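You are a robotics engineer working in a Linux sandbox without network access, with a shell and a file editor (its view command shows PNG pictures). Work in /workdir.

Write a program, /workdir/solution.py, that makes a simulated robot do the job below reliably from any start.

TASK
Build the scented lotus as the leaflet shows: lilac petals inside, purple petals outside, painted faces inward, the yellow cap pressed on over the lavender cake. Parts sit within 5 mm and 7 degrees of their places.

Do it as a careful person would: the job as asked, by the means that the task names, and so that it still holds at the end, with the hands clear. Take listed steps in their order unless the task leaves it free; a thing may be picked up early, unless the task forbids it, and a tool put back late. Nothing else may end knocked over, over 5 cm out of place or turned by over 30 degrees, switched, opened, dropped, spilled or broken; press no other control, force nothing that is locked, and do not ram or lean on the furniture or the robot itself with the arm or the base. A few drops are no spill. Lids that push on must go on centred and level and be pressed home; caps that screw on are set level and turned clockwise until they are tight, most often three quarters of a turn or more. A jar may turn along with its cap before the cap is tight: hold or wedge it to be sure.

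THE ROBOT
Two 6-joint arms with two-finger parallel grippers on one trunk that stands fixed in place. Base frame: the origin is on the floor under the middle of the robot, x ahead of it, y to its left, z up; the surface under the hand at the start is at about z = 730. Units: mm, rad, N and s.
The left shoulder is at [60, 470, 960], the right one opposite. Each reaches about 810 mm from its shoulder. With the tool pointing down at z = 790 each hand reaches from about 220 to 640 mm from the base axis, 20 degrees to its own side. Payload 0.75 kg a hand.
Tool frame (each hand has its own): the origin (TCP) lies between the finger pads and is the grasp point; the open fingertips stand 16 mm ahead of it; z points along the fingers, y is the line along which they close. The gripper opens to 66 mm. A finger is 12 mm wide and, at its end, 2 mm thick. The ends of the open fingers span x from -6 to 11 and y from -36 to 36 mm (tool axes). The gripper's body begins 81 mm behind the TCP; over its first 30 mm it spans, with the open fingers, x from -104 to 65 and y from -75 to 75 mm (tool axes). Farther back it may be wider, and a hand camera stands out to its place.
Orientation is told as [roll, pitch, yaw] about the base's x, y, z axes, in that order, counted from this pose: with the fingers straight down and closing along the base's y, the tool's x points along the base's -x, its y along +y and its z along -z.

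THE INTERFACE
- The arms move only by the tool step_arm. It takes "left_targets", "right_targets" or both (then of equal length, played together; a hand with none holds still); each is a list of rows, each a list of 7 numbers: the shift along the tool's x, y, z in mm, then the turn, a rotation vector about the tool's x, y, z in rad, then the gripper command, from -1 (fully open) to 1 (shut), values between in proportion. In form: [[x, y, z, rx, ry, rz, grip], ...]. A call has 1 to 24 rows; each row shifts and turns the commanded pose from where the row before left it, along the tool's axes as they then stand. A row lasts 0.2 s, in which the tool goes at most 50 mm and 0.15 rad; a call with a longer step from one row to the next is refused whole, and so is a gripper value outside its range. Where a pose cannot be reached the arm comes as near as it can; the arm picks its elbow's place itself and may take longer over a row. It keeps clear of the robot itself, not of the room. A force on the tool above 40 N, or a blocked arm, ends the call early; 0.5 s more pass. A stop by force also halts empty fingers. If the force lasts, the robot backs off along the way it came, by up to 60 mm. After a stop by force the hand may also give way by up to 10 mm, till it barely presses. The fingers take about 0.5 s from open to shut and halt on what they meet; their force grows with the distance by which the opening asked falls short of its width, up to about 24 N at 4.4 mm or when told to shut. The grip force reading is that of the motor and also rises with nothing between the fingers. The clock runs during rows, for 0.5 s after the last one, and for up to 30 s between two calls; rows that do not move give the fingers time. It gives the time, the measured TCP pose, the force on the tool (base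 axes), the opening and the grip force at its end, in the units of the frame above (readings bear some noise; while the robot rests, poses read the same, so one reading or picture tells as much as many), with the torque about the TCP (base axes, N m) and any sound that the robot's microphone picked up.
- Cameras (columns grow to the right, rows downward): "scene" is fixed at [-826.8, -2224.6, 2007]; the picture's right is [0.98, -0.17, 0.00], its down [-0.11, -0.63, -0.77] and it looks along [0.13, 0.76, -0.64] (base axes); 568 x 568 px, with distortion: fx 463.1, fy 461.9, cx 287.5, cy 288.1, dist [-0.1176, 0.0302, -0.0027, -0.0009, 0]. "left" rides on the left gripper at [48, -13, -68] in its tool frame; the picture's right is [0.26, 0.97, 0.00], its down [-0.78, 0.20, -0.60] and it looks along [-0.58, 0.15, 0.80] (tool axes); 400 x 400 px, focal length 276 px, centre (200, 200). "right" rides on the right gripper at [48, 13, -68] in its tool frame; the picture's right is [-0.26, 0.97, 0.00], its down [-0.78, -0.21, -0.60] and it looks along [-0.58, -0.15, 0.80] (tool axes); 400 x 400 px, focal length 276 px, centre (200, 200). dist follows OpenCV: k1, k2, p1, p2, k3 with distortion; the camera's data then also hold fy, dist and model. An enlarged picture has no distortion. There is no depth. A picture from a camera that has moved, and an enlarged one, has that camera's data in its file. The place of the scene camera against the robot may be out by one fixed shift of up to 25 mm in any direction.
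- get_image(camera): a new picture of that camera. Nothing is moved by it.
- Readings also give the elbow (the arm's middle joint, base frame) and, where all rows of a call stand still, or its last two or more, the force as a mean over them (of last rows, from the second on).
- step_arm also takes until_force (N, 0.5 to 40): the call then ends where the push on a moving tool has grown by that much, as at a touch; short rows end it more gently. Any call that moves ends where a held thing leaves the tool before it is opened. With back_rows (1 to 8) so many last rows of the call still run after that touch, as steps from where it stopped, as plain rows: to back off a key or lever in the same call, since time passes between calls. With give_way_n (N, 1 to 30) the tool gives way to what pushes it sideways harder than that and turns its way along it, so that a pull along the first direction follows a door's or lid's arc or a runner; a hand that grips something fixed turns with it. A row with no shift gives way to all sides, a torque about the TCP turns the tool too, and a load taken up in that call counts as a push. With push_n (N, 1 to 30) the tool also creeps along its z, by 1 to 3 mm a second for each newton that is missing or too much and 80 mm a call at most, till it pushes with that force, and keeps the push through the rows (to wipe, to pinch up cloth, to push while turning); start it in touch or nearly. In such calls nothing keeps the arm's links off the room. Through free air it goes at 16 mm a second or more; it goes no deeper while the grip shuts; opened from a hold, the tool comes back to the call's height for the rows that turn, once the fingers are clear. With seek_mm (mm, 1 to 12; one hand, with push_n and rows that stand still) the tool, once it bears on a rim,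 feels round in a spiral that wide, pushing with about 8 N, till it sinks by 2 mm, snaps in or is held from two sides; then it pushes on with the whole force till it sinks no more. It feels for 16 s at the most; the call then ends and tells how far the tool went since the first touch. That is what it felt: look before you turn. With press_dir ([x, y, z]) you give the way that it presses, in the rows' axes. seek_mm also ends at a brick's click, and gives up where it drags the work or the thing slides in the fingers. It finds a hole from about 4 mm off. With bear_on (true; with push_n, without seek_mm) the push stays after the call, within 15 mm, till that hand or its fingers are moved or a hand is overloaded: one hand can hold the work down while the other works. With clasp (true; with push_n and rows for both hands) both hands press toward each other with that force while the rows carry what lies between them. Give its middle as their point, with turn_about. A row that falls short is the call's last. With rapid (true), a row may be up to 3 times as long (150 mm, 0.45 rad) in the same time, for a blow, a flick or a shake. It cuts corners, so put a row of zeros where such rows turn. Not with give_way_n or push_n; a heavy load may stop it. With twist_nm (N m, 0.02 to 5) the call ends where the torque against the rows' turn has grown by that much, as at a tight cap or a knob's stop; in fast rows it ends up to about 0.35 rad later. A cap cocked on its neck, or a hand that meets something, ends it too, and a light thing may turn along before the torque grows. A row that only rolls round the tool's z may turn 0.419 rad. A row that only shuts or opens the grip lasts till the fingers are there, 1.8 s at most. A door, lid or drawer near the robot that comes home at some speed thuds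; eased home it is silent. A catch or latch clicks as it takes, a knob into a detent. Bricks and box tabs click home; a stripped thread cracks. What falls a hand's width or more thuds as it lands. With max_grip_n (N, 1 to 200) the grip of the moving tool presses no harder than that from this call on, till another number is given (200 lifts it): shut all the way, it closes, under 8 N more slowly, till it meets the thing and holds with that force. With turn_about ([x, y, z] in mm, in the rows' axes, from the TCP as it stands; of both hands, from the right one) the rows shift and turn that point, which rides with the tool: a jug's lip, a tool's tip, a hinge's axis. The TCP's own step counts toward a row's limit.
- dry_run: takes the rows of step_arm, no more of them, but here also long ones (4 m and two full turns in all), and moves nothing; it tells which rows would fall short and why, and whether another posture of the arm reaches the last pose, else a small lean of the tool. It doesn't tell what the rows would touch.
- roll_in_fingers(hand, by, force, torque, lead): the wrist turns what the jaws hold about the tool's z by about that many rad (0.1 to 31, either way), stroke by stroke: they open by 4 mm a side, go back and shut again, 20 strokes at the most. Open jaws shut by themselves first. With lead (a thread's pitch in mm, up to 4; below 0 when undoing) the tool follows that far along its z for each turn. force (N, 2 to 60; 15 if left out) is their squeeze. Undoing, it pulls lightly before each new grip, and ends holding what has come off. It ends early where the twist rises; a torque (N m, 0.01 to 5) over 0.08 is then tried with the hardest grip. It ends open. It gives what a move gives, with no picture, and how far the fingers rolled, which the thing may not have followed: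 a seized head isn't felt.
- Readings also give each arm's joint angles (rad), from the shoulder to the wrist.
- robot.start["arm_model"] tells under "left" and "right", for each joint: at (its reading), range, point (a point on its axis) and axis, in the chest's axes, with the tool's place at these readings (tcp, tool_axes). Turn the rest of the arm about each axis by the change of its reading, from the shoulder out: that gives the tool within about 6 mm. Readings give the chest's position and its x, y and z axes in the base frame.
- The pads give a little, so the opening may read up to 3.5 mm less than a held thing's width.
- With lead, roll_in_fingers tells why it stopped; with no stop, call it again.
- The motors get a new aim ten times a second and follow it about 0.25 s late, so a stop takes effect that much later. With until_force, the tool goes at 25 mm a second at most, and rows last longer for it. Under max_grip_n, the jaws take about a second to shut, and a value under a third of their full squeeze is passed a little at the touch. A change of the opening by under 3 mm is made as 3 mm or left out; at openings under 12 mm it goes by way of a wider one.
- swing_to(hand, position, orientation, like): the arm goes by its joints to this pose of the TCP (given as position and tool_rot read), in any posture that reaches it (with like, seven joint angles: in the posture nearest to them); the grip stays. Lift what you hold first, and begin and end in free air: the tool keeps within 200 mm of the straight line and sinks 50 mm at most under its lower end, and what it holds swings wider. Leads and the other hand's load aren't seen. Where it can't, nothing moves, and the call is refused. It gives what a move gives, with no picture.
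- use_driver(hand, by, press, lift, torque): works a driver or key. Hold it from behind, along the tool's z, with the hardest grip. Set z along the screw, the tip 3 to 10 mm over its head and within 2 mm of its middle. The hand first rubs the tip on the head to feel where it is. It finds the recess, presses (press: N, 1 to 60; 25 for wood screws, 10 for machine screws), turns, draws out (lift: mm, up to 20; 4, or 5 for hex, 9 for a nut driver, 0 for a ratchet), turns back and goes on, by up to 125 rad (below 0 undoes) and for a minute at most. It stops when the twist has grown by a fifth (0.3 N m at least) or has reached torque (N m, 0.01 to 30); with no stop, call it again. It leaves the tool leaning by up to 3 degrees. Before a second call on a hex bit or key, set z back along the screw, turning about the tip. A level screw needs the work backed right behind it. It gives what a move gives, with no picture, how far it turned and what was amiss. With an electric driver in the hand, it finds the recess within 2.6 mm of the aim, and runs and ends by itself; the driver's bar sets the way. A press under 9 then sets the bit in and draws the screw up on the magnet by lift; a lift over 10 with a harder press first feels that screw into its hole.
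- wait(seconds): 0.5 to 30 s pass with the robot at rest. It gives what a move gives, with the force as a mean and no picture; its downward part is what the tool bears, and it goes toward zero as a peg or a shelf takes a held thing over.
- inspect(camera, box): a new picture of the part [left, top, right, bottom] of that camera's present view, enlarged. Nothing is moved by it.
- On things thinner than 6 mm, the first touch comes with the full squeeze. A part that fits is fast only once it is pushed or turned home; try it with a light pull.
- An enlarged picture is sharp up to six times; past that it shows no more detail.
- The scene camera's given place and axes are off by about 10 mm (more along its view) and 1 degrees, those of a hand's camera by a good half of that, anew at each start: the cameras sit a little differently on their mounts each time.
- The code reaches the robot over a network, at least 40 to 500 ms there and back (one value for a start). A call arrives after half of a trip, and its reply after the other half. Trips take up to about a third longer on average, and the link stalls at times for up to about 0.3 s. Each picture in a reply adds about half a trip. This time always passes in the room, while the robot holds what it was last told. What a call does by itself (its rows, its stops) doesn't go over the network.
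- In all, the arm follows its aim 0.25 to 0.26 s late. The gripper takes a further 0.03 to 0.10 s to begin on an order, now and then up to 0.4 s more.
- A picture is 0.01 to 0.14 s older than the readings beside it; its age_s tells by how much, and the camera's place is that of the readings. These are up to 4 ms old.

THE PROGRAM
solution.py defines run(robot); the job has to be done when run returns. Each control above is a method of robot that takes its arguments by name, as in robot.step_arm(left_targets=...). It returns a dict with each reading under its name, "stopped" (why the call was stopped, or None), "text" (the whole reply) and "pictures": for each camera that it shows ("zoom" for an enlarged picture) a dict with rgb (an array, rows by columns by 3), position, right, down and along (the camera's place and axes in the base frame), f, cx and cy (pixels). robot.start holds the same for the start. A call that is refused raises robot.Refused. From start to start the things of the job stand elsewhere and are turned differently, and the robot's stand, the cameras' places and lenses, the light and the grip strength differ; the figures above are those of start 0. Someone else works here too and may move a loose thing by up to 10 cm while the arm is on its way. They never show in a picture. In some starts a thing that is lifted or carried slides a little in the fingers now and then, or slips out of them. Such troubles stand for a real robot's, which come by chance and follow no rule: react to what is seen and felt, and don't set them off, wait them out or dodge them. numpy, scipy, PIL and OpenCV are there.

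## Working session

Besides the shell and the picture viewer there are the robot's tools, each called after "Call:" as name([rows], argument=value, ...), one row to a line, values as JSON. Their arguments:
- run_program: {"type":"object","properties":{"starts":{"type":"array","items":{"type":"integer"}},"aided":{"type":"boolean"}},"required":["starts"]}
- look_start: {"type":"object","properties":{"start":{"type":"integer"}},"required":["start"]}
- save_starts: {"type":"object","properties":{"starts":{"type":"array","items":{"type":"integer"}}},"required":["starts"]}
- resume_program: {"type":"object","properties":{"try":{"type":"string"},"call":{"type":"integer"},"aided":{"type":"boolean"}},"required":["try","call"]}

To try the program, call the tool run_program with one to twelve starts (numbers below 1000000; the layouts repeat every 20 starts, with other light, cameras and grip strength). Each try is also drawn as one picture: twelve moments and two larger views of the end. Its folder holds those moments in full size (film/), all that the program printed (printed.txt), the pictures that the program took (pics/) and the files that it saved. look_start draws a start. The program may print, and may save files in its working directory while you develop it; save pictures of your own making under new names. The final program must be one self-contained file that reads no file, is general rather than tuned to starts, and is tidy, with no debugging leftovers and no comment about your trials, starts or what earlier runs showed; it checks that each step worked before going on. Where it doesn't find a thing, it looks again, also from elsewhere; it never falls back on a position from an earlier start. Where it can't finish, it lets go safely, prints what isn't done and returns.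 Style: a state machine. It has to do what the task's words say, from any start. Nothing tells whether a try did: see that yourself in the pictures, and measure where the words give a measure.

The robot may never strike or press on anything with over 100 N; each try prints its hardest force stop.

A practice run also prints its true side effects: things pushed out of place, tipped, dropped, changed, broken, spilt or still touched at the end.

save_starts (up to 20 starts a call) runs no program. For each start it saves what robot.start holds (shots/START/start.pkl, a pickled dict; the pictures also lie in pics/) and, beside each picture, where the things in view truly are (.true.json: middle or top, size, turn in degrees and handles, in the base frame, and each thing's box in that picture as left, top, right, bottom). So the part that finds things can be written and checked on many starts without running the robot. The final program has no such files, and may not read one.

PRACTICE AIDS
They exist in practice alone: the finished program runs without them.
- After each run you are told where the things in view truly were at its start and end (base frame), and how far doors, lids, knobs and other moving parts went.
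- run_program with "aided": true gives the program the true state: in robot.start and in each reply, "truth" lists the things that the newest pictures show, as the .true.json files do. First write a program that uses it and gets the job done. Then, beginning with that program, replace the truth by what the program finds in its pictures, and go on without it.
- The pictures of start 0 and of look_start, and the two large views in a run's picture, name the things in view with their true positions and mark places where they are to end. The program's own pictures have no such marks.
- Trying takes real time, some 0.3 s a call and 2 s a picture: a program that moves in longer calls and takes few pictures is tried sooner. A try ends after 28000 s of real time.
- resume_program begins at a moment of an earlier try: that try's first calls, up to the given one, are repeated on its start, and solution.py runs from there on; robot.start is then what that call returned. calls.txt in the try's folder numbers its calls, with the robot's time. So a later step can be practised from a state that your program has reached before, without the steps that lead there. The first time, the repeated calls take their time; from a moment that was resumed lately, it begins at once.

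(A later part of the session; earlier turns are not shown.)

```bash
cd /workdir && cat src/h_plan.py src/f_cell.py
```

```text
# ---------------------------------------------------------------- planning

LEAST_ROOM = 3.0


@dataclass(frozen=True)
class Handling:
    """How a kind of part is gripped and fitted. Heights count from the part's underside."""
    hold: float        # height of the finger pads on the part
    width: float       # its width there
    opening: float     # opening of the fingers on the way to it
    squeeze: float     # grip force
    travel: float      # how far it goes in after it meets its mouth
    push: float        # force that seats it
    let_go: float      # how far the fingers open to let it go


HANDLING = {
    CUP: Handling(18.5, 42.0, 60, 15, 10.6, 4, 7),
    CAKE: Handling(26.0, 30.0, 48, 4, 20.0, 0, 13),
    CAP: Handling(13.0, 47.0, 66, 20, 6.0, 28, 11),
    LILAC: Handling(LILAC.length - 75, 4.0, 34, 200, 20.0, 8, 11),
    PURPLE: Handling(PURPLE.length - 75, 4.0, 34, 200, 20.0, 8, 11),
}
SEATS = {CUP: shift(0, 0, 24), CAKE: shift(0, 0, 30), CAP: shift(0, 0, 44)}


PETAL_SEATS = [socket @ shift(0, 0, -HANDLING[LILAC].travel) for socket in BASE.sockets]
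WIDE_OPEN = 66.0


def proper_seats(model):
    return [SEATS[model]] if model in SEATS else PETAL_SEATS[model is PURPLE::2]


@dataclass
class Grasp:
    """A way for an arm to hold a part, with the turns that leave the part looking the same when taken and when put."""
    arm: Arm
    grip: np.ndarray   # the tool's pose on the part
    width: float
    opening: float
    by_faces: bool = False
    take: np.ndarray = None
    put: np.ndarray = None
    cost: float = 0.0


@dataclass
class Goal:
    """Where a part is to go: a seat on the base, or with no base a place on the open board."""
    seat: np.ndarray
    base: np.ndarray = None

    @property
    def target(self):
        return self.seat if self.base is None else self.base @ self.seat


def grip_pose(height, yaw, lean):
    """The tool pointing down at a point on a part's axis, leaned about the line along which the fingers close."""
    return shift(0, 0, height) @ turn(Z, yaw) @ DOWN @ turn(Y, lean) @ shift(*-PAD)


def upright(pose):
    """The pose with its z axis set plumb, about a point 10 mm up the axis."""
    return about(apply(pose, 10 * Z), swing(pose[:3, 2], Z)) @ pose


def awkwardness(q):
    return 0.2 * abs(q[3]) + 0.05 * abs(q[5]) + 2 * max(0, 0.8 - q[2]) + 2 * max(0, 0.7 - q[4]) + \
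        3 * np.maximum(0, 0.15 - np.minimum(q - JOINT_MIN, JOINT_MAX - q)).sum()


def posture_cost(room, postures, ample=25.0, margin=0.0):
    """How awkward and how tight these joint angles are; infinite if any of them cannot be had."""
    if any(q is None or np.minimum(q - JOINT_MIN, JOINT_MAX - q).min() < margin for q in postures):
        return np.inf
    free = min(room(q) for q in postures)
    return np.inf if free < LEAST_ROOM else max(map(awkwardness, postures)) + 4 * max(0, 1 - free / ample) ** 2


def symmetries(model):
    """The turns after which a part looks the same."""
    spins = [turn(Z, rad(a)) for a in range(0, 360, 10 if model in SEATS else 360)]
    return spins + [about(model.middle, np.pi * Y) @ spin for spin in spins if model is CAKE]


def best_turn(arm, room, turns, pose, grip, ample):
    """The cheapest of a part's turns at which the arm can come down on it, with reach to spare for a tilt: (cost, turn)."""
    options = [(np.inf, None)]
    for spin in turns:
        tool = pose @ spin @ grip
        low = arm.joints_for(tool) if tool[2, 2] < -0.5 and abs(tool[2, 1]) < 0.6 else None
        if low is not None:
            postures = [low, arm.joints_for(lifted(tool, 32)), arm.joints_for(tool @ shift(0, 0, -45))]
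            cost = posture_cost(room, postures, ample, 0.04)
            cost += sum(arm.joints_for(tool @ about(PAD, tilt * Y)) is None for tilt in (-0.09, -0.06, -0.03, 0.03, 0.06, 0.09))
            options.append((cost + 1.5 * np.arccos(min(-tool[2, 2], 1)) ** 2 + 6 * tool[2, 1] ** 2, spin))
    return min(options, key=lambda option: option[0])


def edge_grip(model, yaw, lean):
    """A grip on the edges of a lying petal, with the fingers' lowest corners level with its underside."""
    clearance = 3 * np.sin(abs(lean)) + 5 * abs(np.cos(lean)) - model.HALF_THICK
    return turn(Z, yaw) @ shift(np.sign(lean) * clearance, 0, 0) @ grip_pose(model.waist, 0, lean)


def side_grips(model, seating):
    """Grips across a part's width. Some can seat it; others serve to lay it down in a better way."""
    if model not in SEATS:
        leans = (50, 56, 62, 68) if seating else (56, 70, 90, 110, 124, -56, -70, -90, -110, -124)
        return [edge_grip(model, yaw, rad(lean)) for yaw in (0, np.pi) for lean in leans]
    leans = (10, 20, 28, 36, 44, 52) if seating else (20, 36, 44, 52, 70, 90, 110, 120, 128, 136, 144)
    return [grip_pose(HANDLING[model].hold if seating else model.length / 2, 0, lean) for lean in rad(np.r_[0, leans, np.negative(leans)])]


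def in_nest(cell, pose):
    """Whether a pose lies in the middle of the base, where the sockets leave the fingers little room."""
    return np.linalg.norm((pose - cell.base)[:2, 3]) < 25


def surroundings(cell, part, pose):
    """What the fingers may come close to at a part in this pose, and how much room they should have otherwise."""
    return ([part, "disc", *(other for other in cell.built() if other.model in SEATS)], 8) if in_nest(cell, pose) else ([part], 25)


def side_takes(cell, part, source, seating):
    """Ways to take a part across its width, best first."""
    model, takes, turns = part.model, [], symmetries(part.model)
    width, widest = (HANDLING[model].width, HANDLING[model].opening) if model in SEATS else (2 * model.half_width(model.waist), WIDE_OPEN)
    close, ample = surroundings(cell, part, source)
    wide, narrow = (width + 9, width + 4.5) if in_nest(cell, source) else (widest, width + 8)
    for arm, opening in product(cell.arms.values(), (wide, narrow)):
        room = arm.room(close, opening, alone=True)
        for grip in side_grips(model, seating):
            cost, spin = best_turn(arm, room, turns, source, grip, ample)
            if cost < np.inf:
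                takes.append(Grasp(arm, grip, width, opening, take=spin, cost=cost + 1.5 * (opening < wide)))
    return sorted(takes, key=lambda g: g.cost)


def best_put(cell, part, takes, goal):
    """The best of these grasps for putting the part at the goal, or None."""
    best, (close, ample) = None, surroundings(cell, part, goal.target)
    turns = [spin for spin in symmetries(part.model) if spin[2, 2] > 0]
    for take in takes:
        if best and take.cost > best.cost:
            break
        cost, spin = best_turn(take.arm, take.arm.room(close, take.width + 4, alone=True), turns, goal.target, take.grip, ample)
        if take.cost + cost < (best.cost if best else np.inf):
            best = replace(take, put=spin, cost=take.cost + cost)
    return best


def free_spots(cell, part):
    """Places on the board, between the holders, with the most room round them."""
    hull = cv2.convexHull(np.float32([pose[:2, 3] for pose in [cell.base, *cell.holders]]))
    spots = floor_grid(cell.base[:3, 3], (200, 400), 20.0).reshape(-1, 3)
    spots = spots[[cv2.pointPolygonTest(hull, tuple(spot[:2]), True) > -10 for spot in spots]]
    rooms = np.linalg.norm(spots[:, None, :2] - cell.obstacles([part])[:, :2], axis=2).min(1)
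    return spots[peaks(spots, rooms, 45, 70, 6)]


def resting_poses(cell, part):
    """Poses in which a part can be left on the open board: upright first, then lying."""
    model, spots = part.model, free_spots(cell, part)
    height, rolls = (model.radius, [0]) if model in SEATS else (model.HALF_THICK, [0, np.pi])
    laid = [shift(*spot + height * Z) @ lying(model, rad(a), roll) for spot in spots for a in range(0, 360, 45) for roll in rolls]
    points = cell.obstacles([part])
    laid = [pose for pose in laid if np.linalg.norm(apply(pose, model.points)[:, None] - points, axis=2).min() > 20]
    return [shift(*spot) for spot in spots if model in SEATS] + laid


def plan_across(cell, part, source, goals, stops=2):
    """A grasp across the part that takes it to one of the goals, else to the first of a few stops on the way there: (grasp, goal)."""
    takes, middle, detours = side_takes(cell, part, source, True), part.model.middle, []
    plans = [(best_put(cell, part, takes, goal), goal) for goal in goals]
    direct = min((plan for plan in plans if plan[0]), key=lambda plan: plan[0].cost, default=None)
    if direct or not stops:
        return direct
    takes = side_takes(cell, part, source, False) or takes
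    for rest in resting_poses(cell, part) if takes else ():
        unchanged = np.linalg.norm(apply(rest, middle) - apply(source, middle)) < 25 and rest[:3, 2] @ source[:3, 2] > 0.95
        grasp = None if unchanged else best_put(cell, part, takes, Goal(rest))
        if grasp and plan_across(cell, part, rest, goals, 0):
            return grasp, Goal(rest)
        detours += [(grasp, Goal(rest))] * (grasp is not None and stops > 1)
    detours.sort(key=lambda plan: plan[0].cost)
    return next((plan for plan in detours[:6] if plan_across(cell, part, plan[1].target, goals, stops - 1)), None)


def plan_by_faces(cell, part, goals):
    """The best way to draw a standing petal out by its faces and slide it into one of the goals: (grasp, goal)."""
    handling, plans = HANDLING[part.model], []
    source = cell.pose(part) if part.holder is None else upright(part.place)
    for arm in cell.arms.values():
        at_source, at_target = (arm.room([part], opening, alone=True) for opening in (handling.opening, 12))
        for yaw, lean in product(rad(np.array([90, -90])), rad(np.array([0, -6, -12, 5]))):
            grip = grip_pose(handling.hold, yaw, lean)
            q = arm.joints_near(source @ grip, apply(source, 10 * Z))
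            tilt = np.inf if q is None else np.linalg.norm(gap(source @ grip, cell.rig.tool(arm.hand, q))[3:])
            for goal in goals if tilt < rad(8) else ():
                cost = posture_cost(at_source, [q]) + 10 * tilt + 3 * abs(lean + 0.1)
                cost += posture_cost(at_target, [arm.joints_for(goal.target @ shift(0, 0, z) @ grip) for z in (0, 30, 85)])
                if cost < np.inf:
                    plans.append((Grasp(arm, grip, handling.width, handling.opening, True, cost=cost), goal))
    return min(plans, key=lambda plan: plan[0].cost, default=None)


def plan_by_tip(cell, part):
    """The best way to take a seated petal by its faces near the tip, from above or from the side, or None."""
    handling, grasps = HANDLING[part.model], []
    for arm in cell.arms.values():
        room = arm.room([part], handling.opening, alone=True)
        for yaw, lean, depth in product(rad(np.array([90, -90])), rad(np.arange(-110, 111, 5)), (35, 25, 50)):
            grip = grip_pose(part.model.length - depth, yaw, lean)
            tools = [cell.pose(part) @ grip @ shift(x, 0, -z) for x, z in ((-8, 0), (8, 0), (0, -8), (0, 30), (0, 60))]
            cost = posture_cost(room, [arm.joints_for(tool) for tool in tools], margin=0.04) + abs(lean) + abs(depth - 35) / 20
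            grasps += [Grasp(arm, grip, handling.width, handling.opening, True, cost=cost)] * int(cost < np.inf)
    return min(grasps, key=lambda grasp: grasp.cost, default=None)


def parking_goals(cell, part):
    """The empty outer sockets, either way round."""
    others = [other for other in cell.riders() if other is not part]
    return [Goal(seat @ turn(Z, way), cell.base) for seat in proper_seats(PURPLE) if not cell.is_taken(seat, others) for way in (0, np.pi)]


@dataclass
class Stroke:
    """A move of the base by an arm that holds one of the empty outer sockets: its legs are lists of base poses."""
    arm: Arm
    grip: np.ndarray
    legs: list
    cost: float


SOCKET_OPENING = 46.0
BASE_DRAG = 7.0
BASE_PRESS = 7.0   # pressed down, the sliding base shakes its petals less


def base_legs(start, socket, centre, angle, axle):
    """Turns the base like a trailer, which asks little twist of the fingers: pull, swing about the axle, push back."""
    first = direction(heading(start[:, 0]) + rad(36) * socket)
    last = rotation(Z * angle) @ first
    ways = np.array([first, last])
    wanted = centre - axle * last - (start[:3, 3] - axle * first)
    pull, push = np.clip(np.linalg.solve(ways @ ways.T + 0.01 * np.eye(2), ways @ wanted), -75, 75)
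    pulled = shift(*pull * first) @ start
    swung = [about(pulled[:3, 3] - axle * first, Z * a) @ pulled for a in np.linspace(0, angle, 13)[1:]]

    def straight(pose, way):
        return [shift(*share * way) @ pose for share in np.linspace(0, 1, 7)[1:]]
    return [straight(start, pull * first), swung[:6], swung[6:], straight(swung[-1], push * last)]


def base_strokes(cell, sockets, centre, angle, axle):
    """Ways to turn the base by the angle, or by a part of it, and leave its middle at the centre; best first."""
    strokes = []
    for share in (1, 0.6, 0.35):
        for arm, socket in product(cell.arms.values(), sockets):
            sweeping = arm.room([*cell.riders(), "disc", *range(10)], SOCKET_OPENING, alone=True)
            gripping = arm.room([socket], SOCKET_OPENING, alone=True)
            legs = base_legs(cell.base, socket, centre, np.clip(angle, -rad(85), rad(85)) * share, axle)
            miss = np.linalg.norm(legs[-1][-1][:3, 3] - centre)
            for yaw, lean in product((0, np.pi), rad(np.array([-30, -20, -10, 0, 10, 20]))):
                grip = BASE.sockets[socket] @ shift(0, 0, -11) @ turn(Y, lean) @ grip_pose(0, yaw, 0)
                cost = posture_cost(gripping, [arm.joints_for(cell.base @ grip @ shift(0, 0, -z)) for z in (0, 25, 50)], margin=0.06)
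                if cost < np.inf:
                    tools = [pose @ grip for leg in legs for pose in leg[1::2]]
                    cost += posture_cost(sweeping, [arm.joints_for(tool) for tool in [*tools, tools[-1] @ shift(0, 0, -45)]], margin=0.06)
                if cost < np.inf:
                    strokes.append(Stroke(arm, grip, legs, cost + abs(lean) + miss / 10))
        if strokes:
            break
    return sorted(strokes, key=lambda s: s.cost)
# -------------------------------------------------------- the robot's world

TABLE = 730.0
ORDER = [CUP, CAKE, CAP] + [LILAC] * 5 + [PURPLE] * 5


class Part:
    """A part of the kit. Once found it has a place (a standing petal also a holder) or, on the base, a seat.

    It is fitted when it has been seen to sit home in a seat that is meant for it."""

    def __init__(self, model):
        self.model, self.fitted = model, False
        self.place = self.holder = self.seat = None


class Cell:
    """The link to the robot, the calibration and what is known of the things."""

    def __init__(self, robot):
        self.robot, self.reading = robot, robot.start
        self.rig = Rig(TABLE + 9)
        self.base, self.base_lost = None, False
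        self.parts = [Part(model) for model in ORDER]
        self.holders = []
        self.leaflet, self.wall = np.zeros((0, 3)), 620.0
        self.unseen = 165.0
        self.arms = {hand: Arm(self, hand) for hand in HANDS}

    def call(self, control, **arguments):
        try:
            self.reading = getattr(self.robot, control)(**arguments)
        except self.robot.Refused as refusal:
            raise Setback(f"{control} was refused: {refusal}")
        return self.reading

    def lay_out(self, middle):
        """Places the leaflet behind, and the wall beside, the middle of the work."""
        self.leaflet = middle + np.array([[160 + 0.36 * z, y, z] for y in range(-300, 301, 20) for z in range(0, 261, 20)])
        self.wall = middle[1] + 590

    def pose(self, part):
        return part.place if part.seat is None else self.base @ part.seat

    def standing(self, ignore=()):
        """The model and pose of each part that is found and not in a hand."""
        return [(part.model, self.pose(part)) for part in self.parts if part not in ignore and self.pose(part) is not None]

    def built(self):
        return [part for part in self.parts if part.fitted]

    def riders(self):
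        return [part for part in self.parts if part.seat is not None]

    def loose(self, model):
        return [part for part in self.parts if part.model is model and not part.fitted and self.pose(part) is not None]

    def missing(self):
        return [part for part in self.parts if self.pose(part) is None]

    def is_taken(self, seat, parts):
        return any(np.linalg.norm((part.seat - seat)[:3, 3]) < 25 for part in parts if isinstance(part.model, Petal))

    def add_petal(self, model, pose):
        """Notes a petal seen standing in a holder, unless it is known already or none of its kind is missing."""
        distances = [np.linalg.norm((pose - holder)[:2, 3]) for holder in self.holders]
        index = int(np.argmin(distances)) if min(distances, default=99) < 30 else len(self.holders)
        part = next((part for part in self.missing() if part.model is model), None)
        if part is not None and index not in [other.holder for other in self.parts]:
            part.place, part.holder = pose, index
            self.holders[index:index + 1] = [level_pose(pose, self.rig.level)]

    def obstacles(self, ignore=()):
        """Points on everything known. Parts, sockets (by number) and the 'disc' can be left out."""
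        groups = [self.leaflet] + [apply(pose, model.points) for model, pose in self.standing(ignore)]
        groups += [apply(pose, HOLDER.points) for pose in self.holders]
        if self.base is not None:
            pieces = [("disc", BASE.disc_points), *enumerate(BASE.socket_points)]
            groups += [apply(self.base, points) for name, points in pieces if name not in ignore]
        return np.vstack(groups)

    def screen(self, ignore=(), extra=()):
        """A function that tells which points the parts (and extra bodies) hide from an eye."""
        bodies = [(model, inverse(pose)) for model, pose in [*self.standing(ignore), *extra]]

        def hidden(points, eye):
            covered = np.zeros(len(points), bool)
            for model, back in bodies:
                covered |= model.covers(apply(back, points), apply(back, eye))
            return covered
        return hidden


def calibrate_mount(arm, picture):
    """Finds the camera's true place on the hand from the fingers in its picture."""
    view, fingers = View(picture, MOUNT[arm.hand]), Fingers(arm.opening)
    edges = fingers.edges(None)
    _, _, normals, side = image_normals(view, edges)
    outward = 3 * normals * side[:, None]
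    shifts = np.mgrid[-18:19, -12:13, -18:19:2].reshape(3, -1).T
    pixels = view.project(edges[None, ::2, :3] + shifts[:, None])
    shade = cv2.GaussianBlur(np.log(view.channels[..., 0] + 15), (0, 0), 1.0)
    score = np.clip(sample(shade, pixels + outward[::2]) - sample(shade, pixels - outward[::2]), -0.3, 0.5).mean(1)
    fit = Fit([view], fingers, shift(*shifts[score.argmax()]), [6] * 3 + [0.008] * 3, [1, 0.7, 0.5, 0.3, 0.2])
    if fit.match < 0.6:
        return False
    mount = inverse(fit.pose) @ MOUNT[arm.hand]
    carry = np.block([[np.eye(3), skew(mount[:3, 3])], [np.zeros((3, 3)), np.eye(3)]])
    covariance = np.linalg.inv(fit.info + 1e-6 * np.eye(6)) + np.diag([0.15] * 3 + [0.002] * 3) ** 2
    arm.cell.rig.add_mount(arm.hand, mount, carry.T @ np.linalg.inv(covariance) @ carry)
    return True


def greenness(view):
    r, g, b = np.moveaxis(cv2.GaussianBlur(view.rgb, (0, 0), 1.2), 2, 0) + 4
    return np.clip((g / np.maximum(r, b) - 1.08) / 0.12, 0, 1)


def spot_base(views, level):
    """The middle of a green disc of the base's size, and how well it shows."""
    grid = np.mgrid[100:900:5, -500:500:5].transpose(1, 2, 0)
    points = np.dstack([grid, np.full(grid.shape[:2], level + BASE.FLOOR)])
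    votes = sum(view.shows(points) * (2 * sample(greenness(view), view.project(points)) - 1) for view in views)
    radius = 5 * np.hypot(*np.mgrid[-25:26, -25:26])
    kernel = np.where(radius < BASE.RADIUS, 1.0, -0.5 * (radius < 125)) / (radius < BASE.RADIUS).sum()
    score = cv2.filter2D(np.clip(votes, -1, 1), -1, kernel, borderType=cv2.BORDER_CONSTANT)
    score -= cv2.filter2D(np.clip(votes, -1, 0), -1, np.minimum(kernel, 0), borderType=cv2.BORDER_CONSTANT) * 0.7
    best = np.unravel_index(score.argmax(), score.shape)
    return np.r_[grid[best], level], score[best]


def base_outline(pose):
    return apply(pose, np.vstack([circle(BASE.RADIUS, z, (0, 0), (0, 0), count=12)[:, :3] for z in (0, 45)]))


def about_eye(view, pose, slide, swing):
    """Covariance of a thing's seeming pose when the camera's own place and aim are unsure."""
    carry = np.block([[np.eye(3), -skew(pose[:3, 3] - view.eye)], [np.zeros((3, 3)), np.eye(3)]])
    return carry @ np.diag([slide ** 2] * 3 + [swing ** 2] * 3) @ carry.T


def search_base(view, level, hidden=None):
    """The base's pose in one picture, with nothing known beforehand."""
    centre, score = spot_base([view], level)
    if score < 0.35:
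        return None
    spread = about_eye(view, shift(*centre), 15, 0.05) + np.diag([0, 0, 0, 0, 0, 0.01])
    fits = [Fit([view], BASE, shift(*centre) @ turn(Z, rad(a)), spread, [7, 5, 4, 3, 2, 1.5, 1], hidden) for a in range(0, 72, 12)]
    return max(fits, key=lambda fit: fit.match)


def calibrate_on_base(arm, view):
    """Finds the base in the view, measures it on an enlarged picture and hands that to the calibration."""
    rig, fit = arm.cell.rig, None
    if any(sighting[0] == arm.hand for sighting in rig.sightings):
        fit = Fit([view], BASE, rig.base(), about_eye(view, rig.base(), 10, 0.04), [6, 5, 4, 3, 2, 1.5, 1])
    if fit is None or fit.match < 0.55:
        fit = search_base(view, rig.level)
    if fit is None or fit.match < 0.5:
        return False
    pose = same_way(fit.pose, rig.base()) if rig.places else fit.pose
    close = arm.zoom(base_outline(pose))
    fit = Fit([close], BASE, pose, about_eye(close, pose, 10, 0.04), [1.5, 1, 0.7, 0.5, 0.35])
    log("calib", arm.hand, fit.match, fit.pose[:3, 3])
    if fit.match < 0.5:
        return False
    if not rig.places:
        rig.new_place(fit.pose)
    covariance = np.linalg.inv(fit.info + 1e-6 * np.eye(6)) + np.diag([0.2] * 3 + [0.0015] * 3) ** 2
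    rig.add_sighting(arm.hand, arm.q, inverse(close.pose) @ fit.pose, covariance)
    return True
```

```bash
cd /workdir && cat src/i_sense.py src/g_find.py
```

```text
# ------------------------------------------------------------------ seeing

def spread_about(pivot, pose, axes, sizes):
    """Covariance of a pose that may shift along, and turn about, the given axes through a pivot."""
    carry = np.block([[axes, -skew(pose[:3, 3] - pivot) @ axes], [np.zeros((3, 3)), axes]])
    return carry @ np.diag(np.square(sizes)) @ carry.T


def level_pose(pose, level):
    return shift(pose[0, 3], pose[1, 3], level) @ turn(Z, heading(pose[:, 0]))


def base_spread(view, pose, loose):
    return about_eye(view, pose, 2.5, 0.008) + np.diag([loose ** 2, loose ** 2, 0, 0, 0, (loose / 80) ** 2])


def same_way(pose, before):
    """Of the five poses in which the base looks the same, the one turned least from the one before."""
    return pose @ turn(Z, rad(72) * round(wrap(heading(before[:, 0]) - heading(pose[:, 0])) / rad(72)))


def fit_base(cell, views, bodies=(), loose=5):
    """The fit of the base near its known pose; the parts and the given bodies may hide some of it."""
    hidden = cell.screen(extra=bodies)
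    fit = Fit(views[:1], BASE, cell.base, base_spread(views[0], cell.base, loose), [loose, 0.7 * loose, 4, 3, 2, 1.5, 1], hidden, 1.5)
    fit = Fit(views, BASE, fit.pose, base_spread(views[0], fit.pose, 2), [1, 0.7, 0.5, 0.35], hidden, 1.5)
    log("base", fit.match, fit.count, gap(cell.base, fit.pose) * [1, 1, 1, 57, 57, 57])
    return fit


def sight_base(cell, views, bodies=(), loose=5):
    """The base's pose as this camera sees it; the cell's record of it is brought up to date."""
    fit = fit_base(cell, views, bodies, loose)
    cell.base_lost = fit.match < 0.5
    if cell.base_lost:
        raise Setback("the base is not where it was")
    cell.base = level_pose(fit.pose, cell.rig.level)
    return fit.pose


class Panorama:
    """Pairs of a wide and a close view from several sides, newest first, all set to agree on where the base stands."""

    def __init__(self, cell):
        self.cell, self.views, self.base = cell, [], None

    def add(self, arm, points):
        pair = [arm.look(), arm.zoom(points)]
        base = sight_base(self.cell, pair)
        for view in self.views:
            view.pose = base @ inverse(self.base) @ view.pose
        self.views, self.base = pair + self.views, base


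def evidence(fit):
    return (fit.match - 0.4) * np.sqrt(fit.count)


def sight_held(arm, views, model, held, hidden, edge_on=()):
    """The pose of the held part in the tool frame, or None if it does not show.

    The fingers keep a petal in their plane, so only edge-on views may tell how it stands out of it."""
    tool, flat = arm.pose, isinstance(model, Petal)
    sizes = [3, 0.6, 3, 0.02, 0.05, 0.02] if flat else [2, 0.4, 2.5, 0.02, 0.05, 0.02]

    def refine(pictures, guess, scales, sizes):
        return Fit(pictures, model, guess, spread_about(apply(tool, PAD), guess, tool[:3, :3], sizes), scales, hidden, 4)

    def attempt(across, along, twist):
        guess, loose = tool @ shift(across, 0, along) @ about(PAD, twist * Y) @ held, [4, 0.05, 4, 0.001, 0.06, 0.001] if edge_on else sizes
        return refine(views, refine(views[:1], guess, [3, 2, 1.5, 1, 0.7], loose).pose, [1, 0.7, 0.5], loose)

    best = attempt(0, 0, 0)
    move = gap(held, inverse(tool) @ best.pose)
    log("held", best.match, best.count, move * [1, 1, 1, 57, 57, 57])
    if best.match < 0.7 or np.linalg.norm(move[:3]) > 5 or np.linalg.norm(move[3:]) > 0.06:
        slips = product((0, -8, 8), (0, 10, -10, 20), (0, -0.15, 0.15, -0.35, 0.35)) if flat else \
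            product((0, -5, 5), (0, 6), (0, -0.2, 0.2, -0.4, 0.4, -0.65, 0.65))
        best = max((attempt(*slip) for slip in slips), key=evidence)
        log("held again", best.match, best.count, gap(held, inverse(tool) @ best.pose) * [1, 1, 1, 57, 57, 57])
    final = refine([*views, *edge_on], best.pose, [1.5, 1, 0.7, 0.5, 0.3][0 if edge_on else 2:], sizes)
    log("held final", final.match, final.count, gap(inverse(tool) @ best.pose, inverse(tool) @ final.pose) * [1, 1, 1, 57, 57, 57])
    return inverse(tool) @ final.pose if best.match > 0.4 else None


def squared(model, pose):
    """A loose part's pose, made plumb or level where it nearly is."""
    axis = pose[:3, 2 if model in SEATS else 0]
    ideal = max((Z, -Z, unit(axis * [1, 1, 0])), key=lambda way: way @ axis)
    return about(apply(pose, model.middle), swing(axis, ideal)) @ pose if ideal @ axis > np.cos(rad(8 if model in SEATS else 6.5)) else pose


def overlap(view, mask, model, pose):
    """How well a round part's outline and the patch of its colour agree, from 0 to 1."""
    body = np.zeros(mask.shape, np.float32)
    cv2.fillConvexPoly(body, cv2.convexHull(view.project(apply(pose, model.skin[..., :3].reshape(-1, 3))).round().astype(np.int32)), 1)
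    return (body * mask * view.free).sum() / ((np.maximum(body, mask) * view.free).sum() + 1)


def sight_posture(cell, views, part, middle):
    """The fit of a round part that stands or lies in any way near a point."""
    model, hidden, fits = part.model, cell.screen([part]), []
    masks = [colour_mask(view, model) for view in views]
    rings = ((90, 1), (65, 6), (33, 9), (0, 12), (-40, 8), (-89, 1))
    for axis in (direction(2 * np.pi * k / count, rad(elevation)) for elevation, count in rings for k in range(count)):
        guess = frame(rotation(swing(Z, axis)), middle - axis * model.length / 2)
        fit = Fit(views, model, guess, spread_about(middle, guess, np.eye(3), [6] * 3 + [0.15] * 3), [4, 3, 2, 1.5, 1, 0.7], hidden, 4)
        fit.shape = np.mean([overlap(view, mask, model, fit.pose) for view, mask in zip(views, masks)])
        fits.append(fit)
    fits.sort(key=lambda fit: -fit.match - fit.shape * (model is not CUP))
    log("posture", *[(f.match, f.shape, f.count, f.pose[:3, 2]) for f in fits[:6]])
    return fits[0]


def sight_loose(cell, views, part):
    """The fit of a loose round part near its known pose."""
    middle, tilt = apply(part.place, part.model.middle), 0.015 if part.place[2, 2] > 0.999 else 0.05
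    spread = spread_about(middle, part.place, np.eye(3), [5, 5, 2.5, tilt, tilt, tilt])
    fit = Fit(views[:1], part.model, part.place, spread, [3, 2.5, 2, 1.5, 1, 0.7], cell.screen([part]), 3)
    return Fit(views, part.model, fit.pose, spread, [1, 0.7, 0.5], cell.screen([part]), 3)


def sight_stand(cell, views, part):
    """The best fit of a petal together with its holder, and the petal's seat in it."""
    holder, hidden = cell.holders[part.holder], cell.screen([part])
    back = turn(Z, np.pi * (holder[:3, 0] @ part.place[:3, 0] < 0))
    options = [(Fit(views, stand, holder @ back @ shift(x, y, 0), [6, 6, 2, 0.012, 0.012, 0.08], [3, 2, 1.5, 1], hidden, 3), stand.seat)
               for stand in (Stand(part.model, lean) for lean in (-0.1, -0.05, 0, 0.05, 0.1))
               for x, y in product((0, -7, 7, -14, 14), (0, -9, 9))]
    return max(options, key=lambda option: evidence(option[0]))


def looks_empty(view, seat, hidden):
    """Whether the picture shows the green of the base where a petal in this seat would leave its socket."""
    sight = unit(apply(inverse(seat), view.eye))
    points = apply(seat, np.array(list(product([2 * np.sign(sight[0])], (-6, -3, 0, 3, 6), (21, 23, 25)))))
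    points = points[view.shows(points) & ~hidden(points, view.eye)]
    return abs(sight[0]) > 0.35 and len(points) > 5 and sample(greenness(view), view.project(points)).mean() > 0.5


def sight_seated(cell, views, part, base):
    """The best fit of a part at, above or beside its seat, and its pose against the seat."""
    seat, hidden, fits = base @ part.seat, cell.screen([part], [(BASE, base)]), []
    offsets = [(0, 0, rise) for rise in np.arange(0, HANDLING[part.model].travel + 2, 4.0)]
    if part.model not in SEATS and looks_empty(views[1 % len(views)], seat, hidden):
        offsets = product((-9, 9), (-5, 0, 5), (-6, 0))
    for offset in offsets:
        guess = seat @ shift(*offset)
        spread = spread_about(apply(guess, 10 * Z), guess, seat[:3, :3], [0.7, 0.7, 3, 0.05, 0.05, 0.03])
        fit = Fit(views[:1], part.model, guess, spread, [3, 2, 1.5, 1], hidden, 3)
        fit = Fit(views, part.model, fit.pose, spread, [1, 0.7, 0.5], hidden, 3)
        fits.append((fit.match - 0.002 * max(offset[2], 0), fit))
    best = max(fits, key=lambda entry: entry[0])[1]
    log("seated", part.model.name, best.match, best.count, gap(np.eye(4), inverse(seat) @ best.pose) * [1, 1, 1, 57, 57, 57])
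    return best, inverse(seat) @ best.pose


def sight_lean(cell, views, part, base):
    """The angle by which a seated petal leans to one side."""
    seat, pivot = base @ part.seat, 10 * Z
    spread = spread_about(apply(seat, pivot), seat, seat[:3, :3], [0.3, 0.3, 1, 0.04, 0.02, 0.02])
    fit = Fit(views, part.model, seat @ about(pivot, 0.055 * Y), spread, [3, 2, 1.5, 1, 0.7, 0.5], cell.screen([part], [(BASE, base)]), 3)
    middle = apply(inverse(seat) @ fit.pose, part.model.middle) - pivot
    log("lean", part.model.name, round(heading(seat[:, 0]) * 57.3), fit.match, fit.count, middle)
    return np.arctan2(-middle[1], middle[2]) if fit.match > 0.55 else 0.0


def is_home(model, error, slack=1.0):
    """Whether a part that stands so against its seat sits home."""
    return np.hypot(*error[:2, 3]) < 3.5 * slack and error[2, 3] < (2 if model is CAP else 3.6) * slack and error[2, 2] > np.cos(rad(5.5) * slack)


def petal_agreement(cell, view, base):
    """How well the petals built in would cover petal colour in the picture if the base stood so, in coarse steps."""
    points = [apply(base @ part.seat, part.model.points) for part in cell.riders() if part.model not in SEATS]
    return round(6 * mask_share([view], [colour_mask(view, LILAC)], np.vstack(points)[None])[0]) if points else 0


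def showing(views, model, pose):
    return [view for view in views if view.shows(apply(pose, model.points)).mean() > 0.6]


def find_petals(cell, views, grid):
    """Models and poses of the petals that stand in holders, the surest first."""
    found = []
    for model, pose, score in standing_candidates(views, grid):
        seen = showing(views, model, pose)
        fit = Fit(seen, model, pose, [8, 8, 2, 0.06, 0.06, 0.3], [5, 4, 3, 2, 1.5, 1], contrast=3)
        if fit.match > 0.48 and np.linalg.norm((fit.pose - cell.base)[:2, 3]) > BASE.RADIUS + 20:
            painted = sum(mask_share([view], [colour_mask(view, model)], apply(fit.pose, model.points)[None])[0] *
                          unit(fit.pose[:3, 3] - view.eye) for view in seen)
            found.append((score + 2 * fit.match, model, fit.pose @ turn(Z, np.pi * (painted @ fit.pose[:3, 0] < 0))))
    found.sort(key=lambda f: -f[0])
    chosen = []
    for _, model, pose in found:
        if all(np.linalg.norm((pose - other)[:2, 3]) > 30 for _, other in chosen):
            chosen.append((model, pose))
    return chosen


def find_fallen(cell, views, model, grid):
    """The pose of a petal that lies on the board or is propped up on something, or None."""
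    fits = []
    for view, (other, pose) in product(views, cell.standing()):
        view.cover(apply(pose, other.points))
    for pose in fallen_candidates(views, model, grid):
        middle = apply(pose, model.middle)
        for end, tilt in product((0, np.pi), (0, -0.2, 0.2)):
            guess = about(middle, end * Z) @ about(middle, tilt * pose[:3, 1]) @ pose
            spread = spread_about(middle, guess, np.eye(3), [8, 8, 6, 0.12, 0.12, 0.12])
            fits.append(Fit(views, model, guess, spread, [5, 4, 3, 2, 1.5, 1, 0.7], contrast=3))
    log("fallen", *[(f.match, f.count, apply(f.pose, model.middle), f.pose[:3, 0]) for f in sorted(fits, key=lambda f: -f.match)[:3]])
    best = max(fits, key=evidence, default=None)
    return squared(model, best.pose) if best and best.match > 0.55 else None


# ----------------------------------------------------------- finding parts

def ramp(value, low, high):
    return np.clip((value - low) / (high - low), 0, 1)


def board_tone(views, base):
    """The colour in which a camera shows the grey board round the base."""
    ring = apply(base, np.vstack([circle(r, 0, UP, UP, count=40)[:, :3] for r in (125, 140)]))
    return np.median(np.vstack([sample(view.rgb, view.project(ring))[view.shows(ring)] for view in views]), 0)


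def tints(view):
    """Per pixel: brightness of the weaker of green and blue, and red and blue against green."""
    r, g, b = np.moveaxis((cv2.GaussianBlur(view.rgb, (0, 0), 0.6) + 3) / (view.tone + 3).astype(np.float32), 2, 0)
    return np.minimum(g, b), np.log(r / g), np.log(b / g)


def colour_mask(view, model):
    """How much each pixel looks like the part, from 0 to 1. Both kinds of petal share one mask."""
    white, red, blue = tints(view)
    if model is CUP:
        neutral = ramp(-np.abs(red - 0.04), -0.22, -0.14) * ramp(-np.abs(blue + 0.08), -0.28, -0.18) * ramp(white, 0.3, 0.4) * view.free
        relief = cv2.morphologyEx(np.log(white), cv2.MORPH_GRADIENT, np.ones((3, 3))) * cv2.erode(neutral, np.ones((5, 5)))
        relief *= ramp(cv2.dilate(white, np.ones((5, 5))), 0.7, 0.95)
        ringed = ramp(cv2.GaussianBlur(ramp(relief, 0.12, 0.3), (0, 0), view.f / 80), 0.06, 0.25)
        return np.maximum(ringed, ramp(white, 1.28, 1.47)) * neutral
    if model is CAP:
        return ramp(-blue, 0.7, 0.95) * ramp(red, -0.1, 0.05) * ramp(-red, -0.5, -0.35)
    if model is CAKE:
        return ramp(blue, 0.12, 0.28) * ramp(blue - red, 0.03, 0.13)
    petal = ramp(blue, 0.0, 0.15) * ramp(red, 0.12, 0.25) * ramp(red - blue, -0.14, -0.04)
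    return cv2.morphologyEx(petal, cv2.MORPH_CLOSE, np.ones((5, 5)))


def bare_mask(view):
    """How much each pixel looks like the unpainted back of a petal."""
    white, red, blue = tints(view)
    return ramp(-np.abs(red - 0.13), -0.08, -0.04) * ramp(-np.abs(blue + 0.16), -0.11, -0.06) * ramp(white, 0.55, 0.7)


def peaks(spots, scores, least, apart, most):
    """Indices of the best spots that lie well apart."""
    chosen, scores = [], scores.copy()
    while len(chosen) < most and scores.max(initial=least) > least:
        chosen.append(scores.argmax())
        scores[np.linalg.norm(spots - spots[chosen[-1]], axis=1) < apart] = least
    return chosen


def floor_grid(centre, half, step=3.0):
    xs, ys = (np.arange(-h, h + 1, step) for h in half)
    return centre + np.stack(np.broadcast_arrays(xs[:, None], ys, 0.0), 2)


def round_candidates(views, model, grid, heights=(15,)):
    """Points over the grid at which the pictures show a patch of the part's colour and size: (score, point), best first."""
    ring = np.array([direction(a)[:2] for a in np.arange(12) * np.pi / 6])
    middles = np.vstack([grid + height * Z for height in heights])
    total, seen = np.zeros(middles.shape[:2]), np.zeros(middles.shape[:2])
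    for view in views:
        mask, score, shown = colour_mask(view, model), np.zeros(total.shape), view.shows(middles)
        size = view.f / np.maximum(apply(inverse(view.pose), middles[shown])[:, None, 2:], 1) * ring
        inner, outer = (sample(mask, view.project(middles[shown])[:, None] + r * size) for r in (0.6 * model.radius, 1.2 * model.radius + 9))
        score[shown] = np.sort(inner - outer, 1)[:, 2:8].mean(1)
        total += 0.3 * score + 0.7 * cv2.dilate(score, np.ones((5, 5))) * shown
        seen += shown
    spots, scores = middles.reshape(-1, 3), (total / (seen + 0.6)).ravel()
    best = peaks(spots, scores, 0.25, 45, 4)
    near = [(np.linalg.norm(spots - spots[i], axis=1) < 25) & (scores > scores[i] - 0.04) for i in best]
    return [(scores[i], spots[plateau].mean(0)) for i, plateau in zip(best, near)]


def mask_share(views, masks, points):
    """For each row of points the share that falls on the masks, over all pictures that show them."""
    total, seen = np.zeros(len(points)), np.zeros(len(points))
    for view, mask in zip(views, masks):
        shown = view.shows(points)
        total += (sample(mask, view.project(points)) * shown).sum(1)
        seen += shown.sum(1)
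    return total / (seen + 0.2 * points.shape[1])


def outline_peaks(views, masks, model, spots, turns, most):
    """The turns of a petal, set on the spots, at which its outline fits the masks best: (pose, score)."""
    heights = np.linspace(30, model.length - 12, 8)
    inside = np.array([[0, k * model.half_width(z), z] for z in heights for k in (-0.75, 0, 0.75)])
    outside = np.array([[0, k * (model.half_width(z) + 7), z] for z in heights for k in (-1, 1)] +
                       [[0, y, z] for y in (-8, 0, 8) for z in (2, model.length + 12)])
    inner, outer = (np.array([mask_share(views, masks, spots[:, None] + apply(T, points)) for T in turns]) for points in (inside, outside))
    scores = inner - 0.8 * outer
    return [(shift(*spots[i]) @ turns[scores[:, i].argmax()], scores[:, i].max()) for i in peaks(spots, scores.max(0), 0.3, 35, most)]


def standing_candidates(views, grid):
    """Upright petals whose outline fits the patches of petal colour: (model, pose, score)."""
    masks = [colour_mask(view, LILAC) for view in views]
    depths = [mask * ramp(tints(view)[1], 0.5, 0.7) for view, mask in zip(views, masks)]
    spots = grid.reshape(-1, 3) + Holder.SEAT[:3, 3]
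    spine = np.linspace(35, 115, 6)[:, None] * Z
    spots = spots[mask_share(views, masks, spots[:, None] + spine) > 0.4]
    purple = mask_share(views, depths, spots[:, None] + spine) > 0.2
    turns = [turn(Z, yaw) for yaw in rad(np.arange(0, 180, 20))]
    return [(model, *peak) for model, own in ((LILAC, spots[~purple]), (PURPLE, spots[purple]))
            for peak in outline_peaks(views, masks, model, own, turns, 8)]


def lying(model, yaw, roll=0.0):
    """A part laid on its side with its middle at the origin; without a roll a petal shows its painted face."""
    return turn(Z, yaw) @ turn(Y, np.pi / 2) @ turn(Z, roll) @ shift(*-model.middle)


def fallen_candidates(views, model, grid):
    """Poses of a lying petal, either face up, whose outline fits the patches of that face's colour."""
    spots, found = np.vstack([grid[::2, ::2].reshape(-1, 3) + height * Z for height in (2, 14, 26)]), []
    for roll, masks in ((0, [colour_mask(view, model) for view in views]), (np.pi, [bare_mask(view) for view in views])):
        own = spots[mask_share(views, masks, spots[:, None]) > 0.5]
        found += outline_peaks(views, masks, model, own, [lying(model, yaw, roll) for yaw in rad(np.arange(0, 360, 10))], 2)
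    return [pose for pose, _ in found]
```

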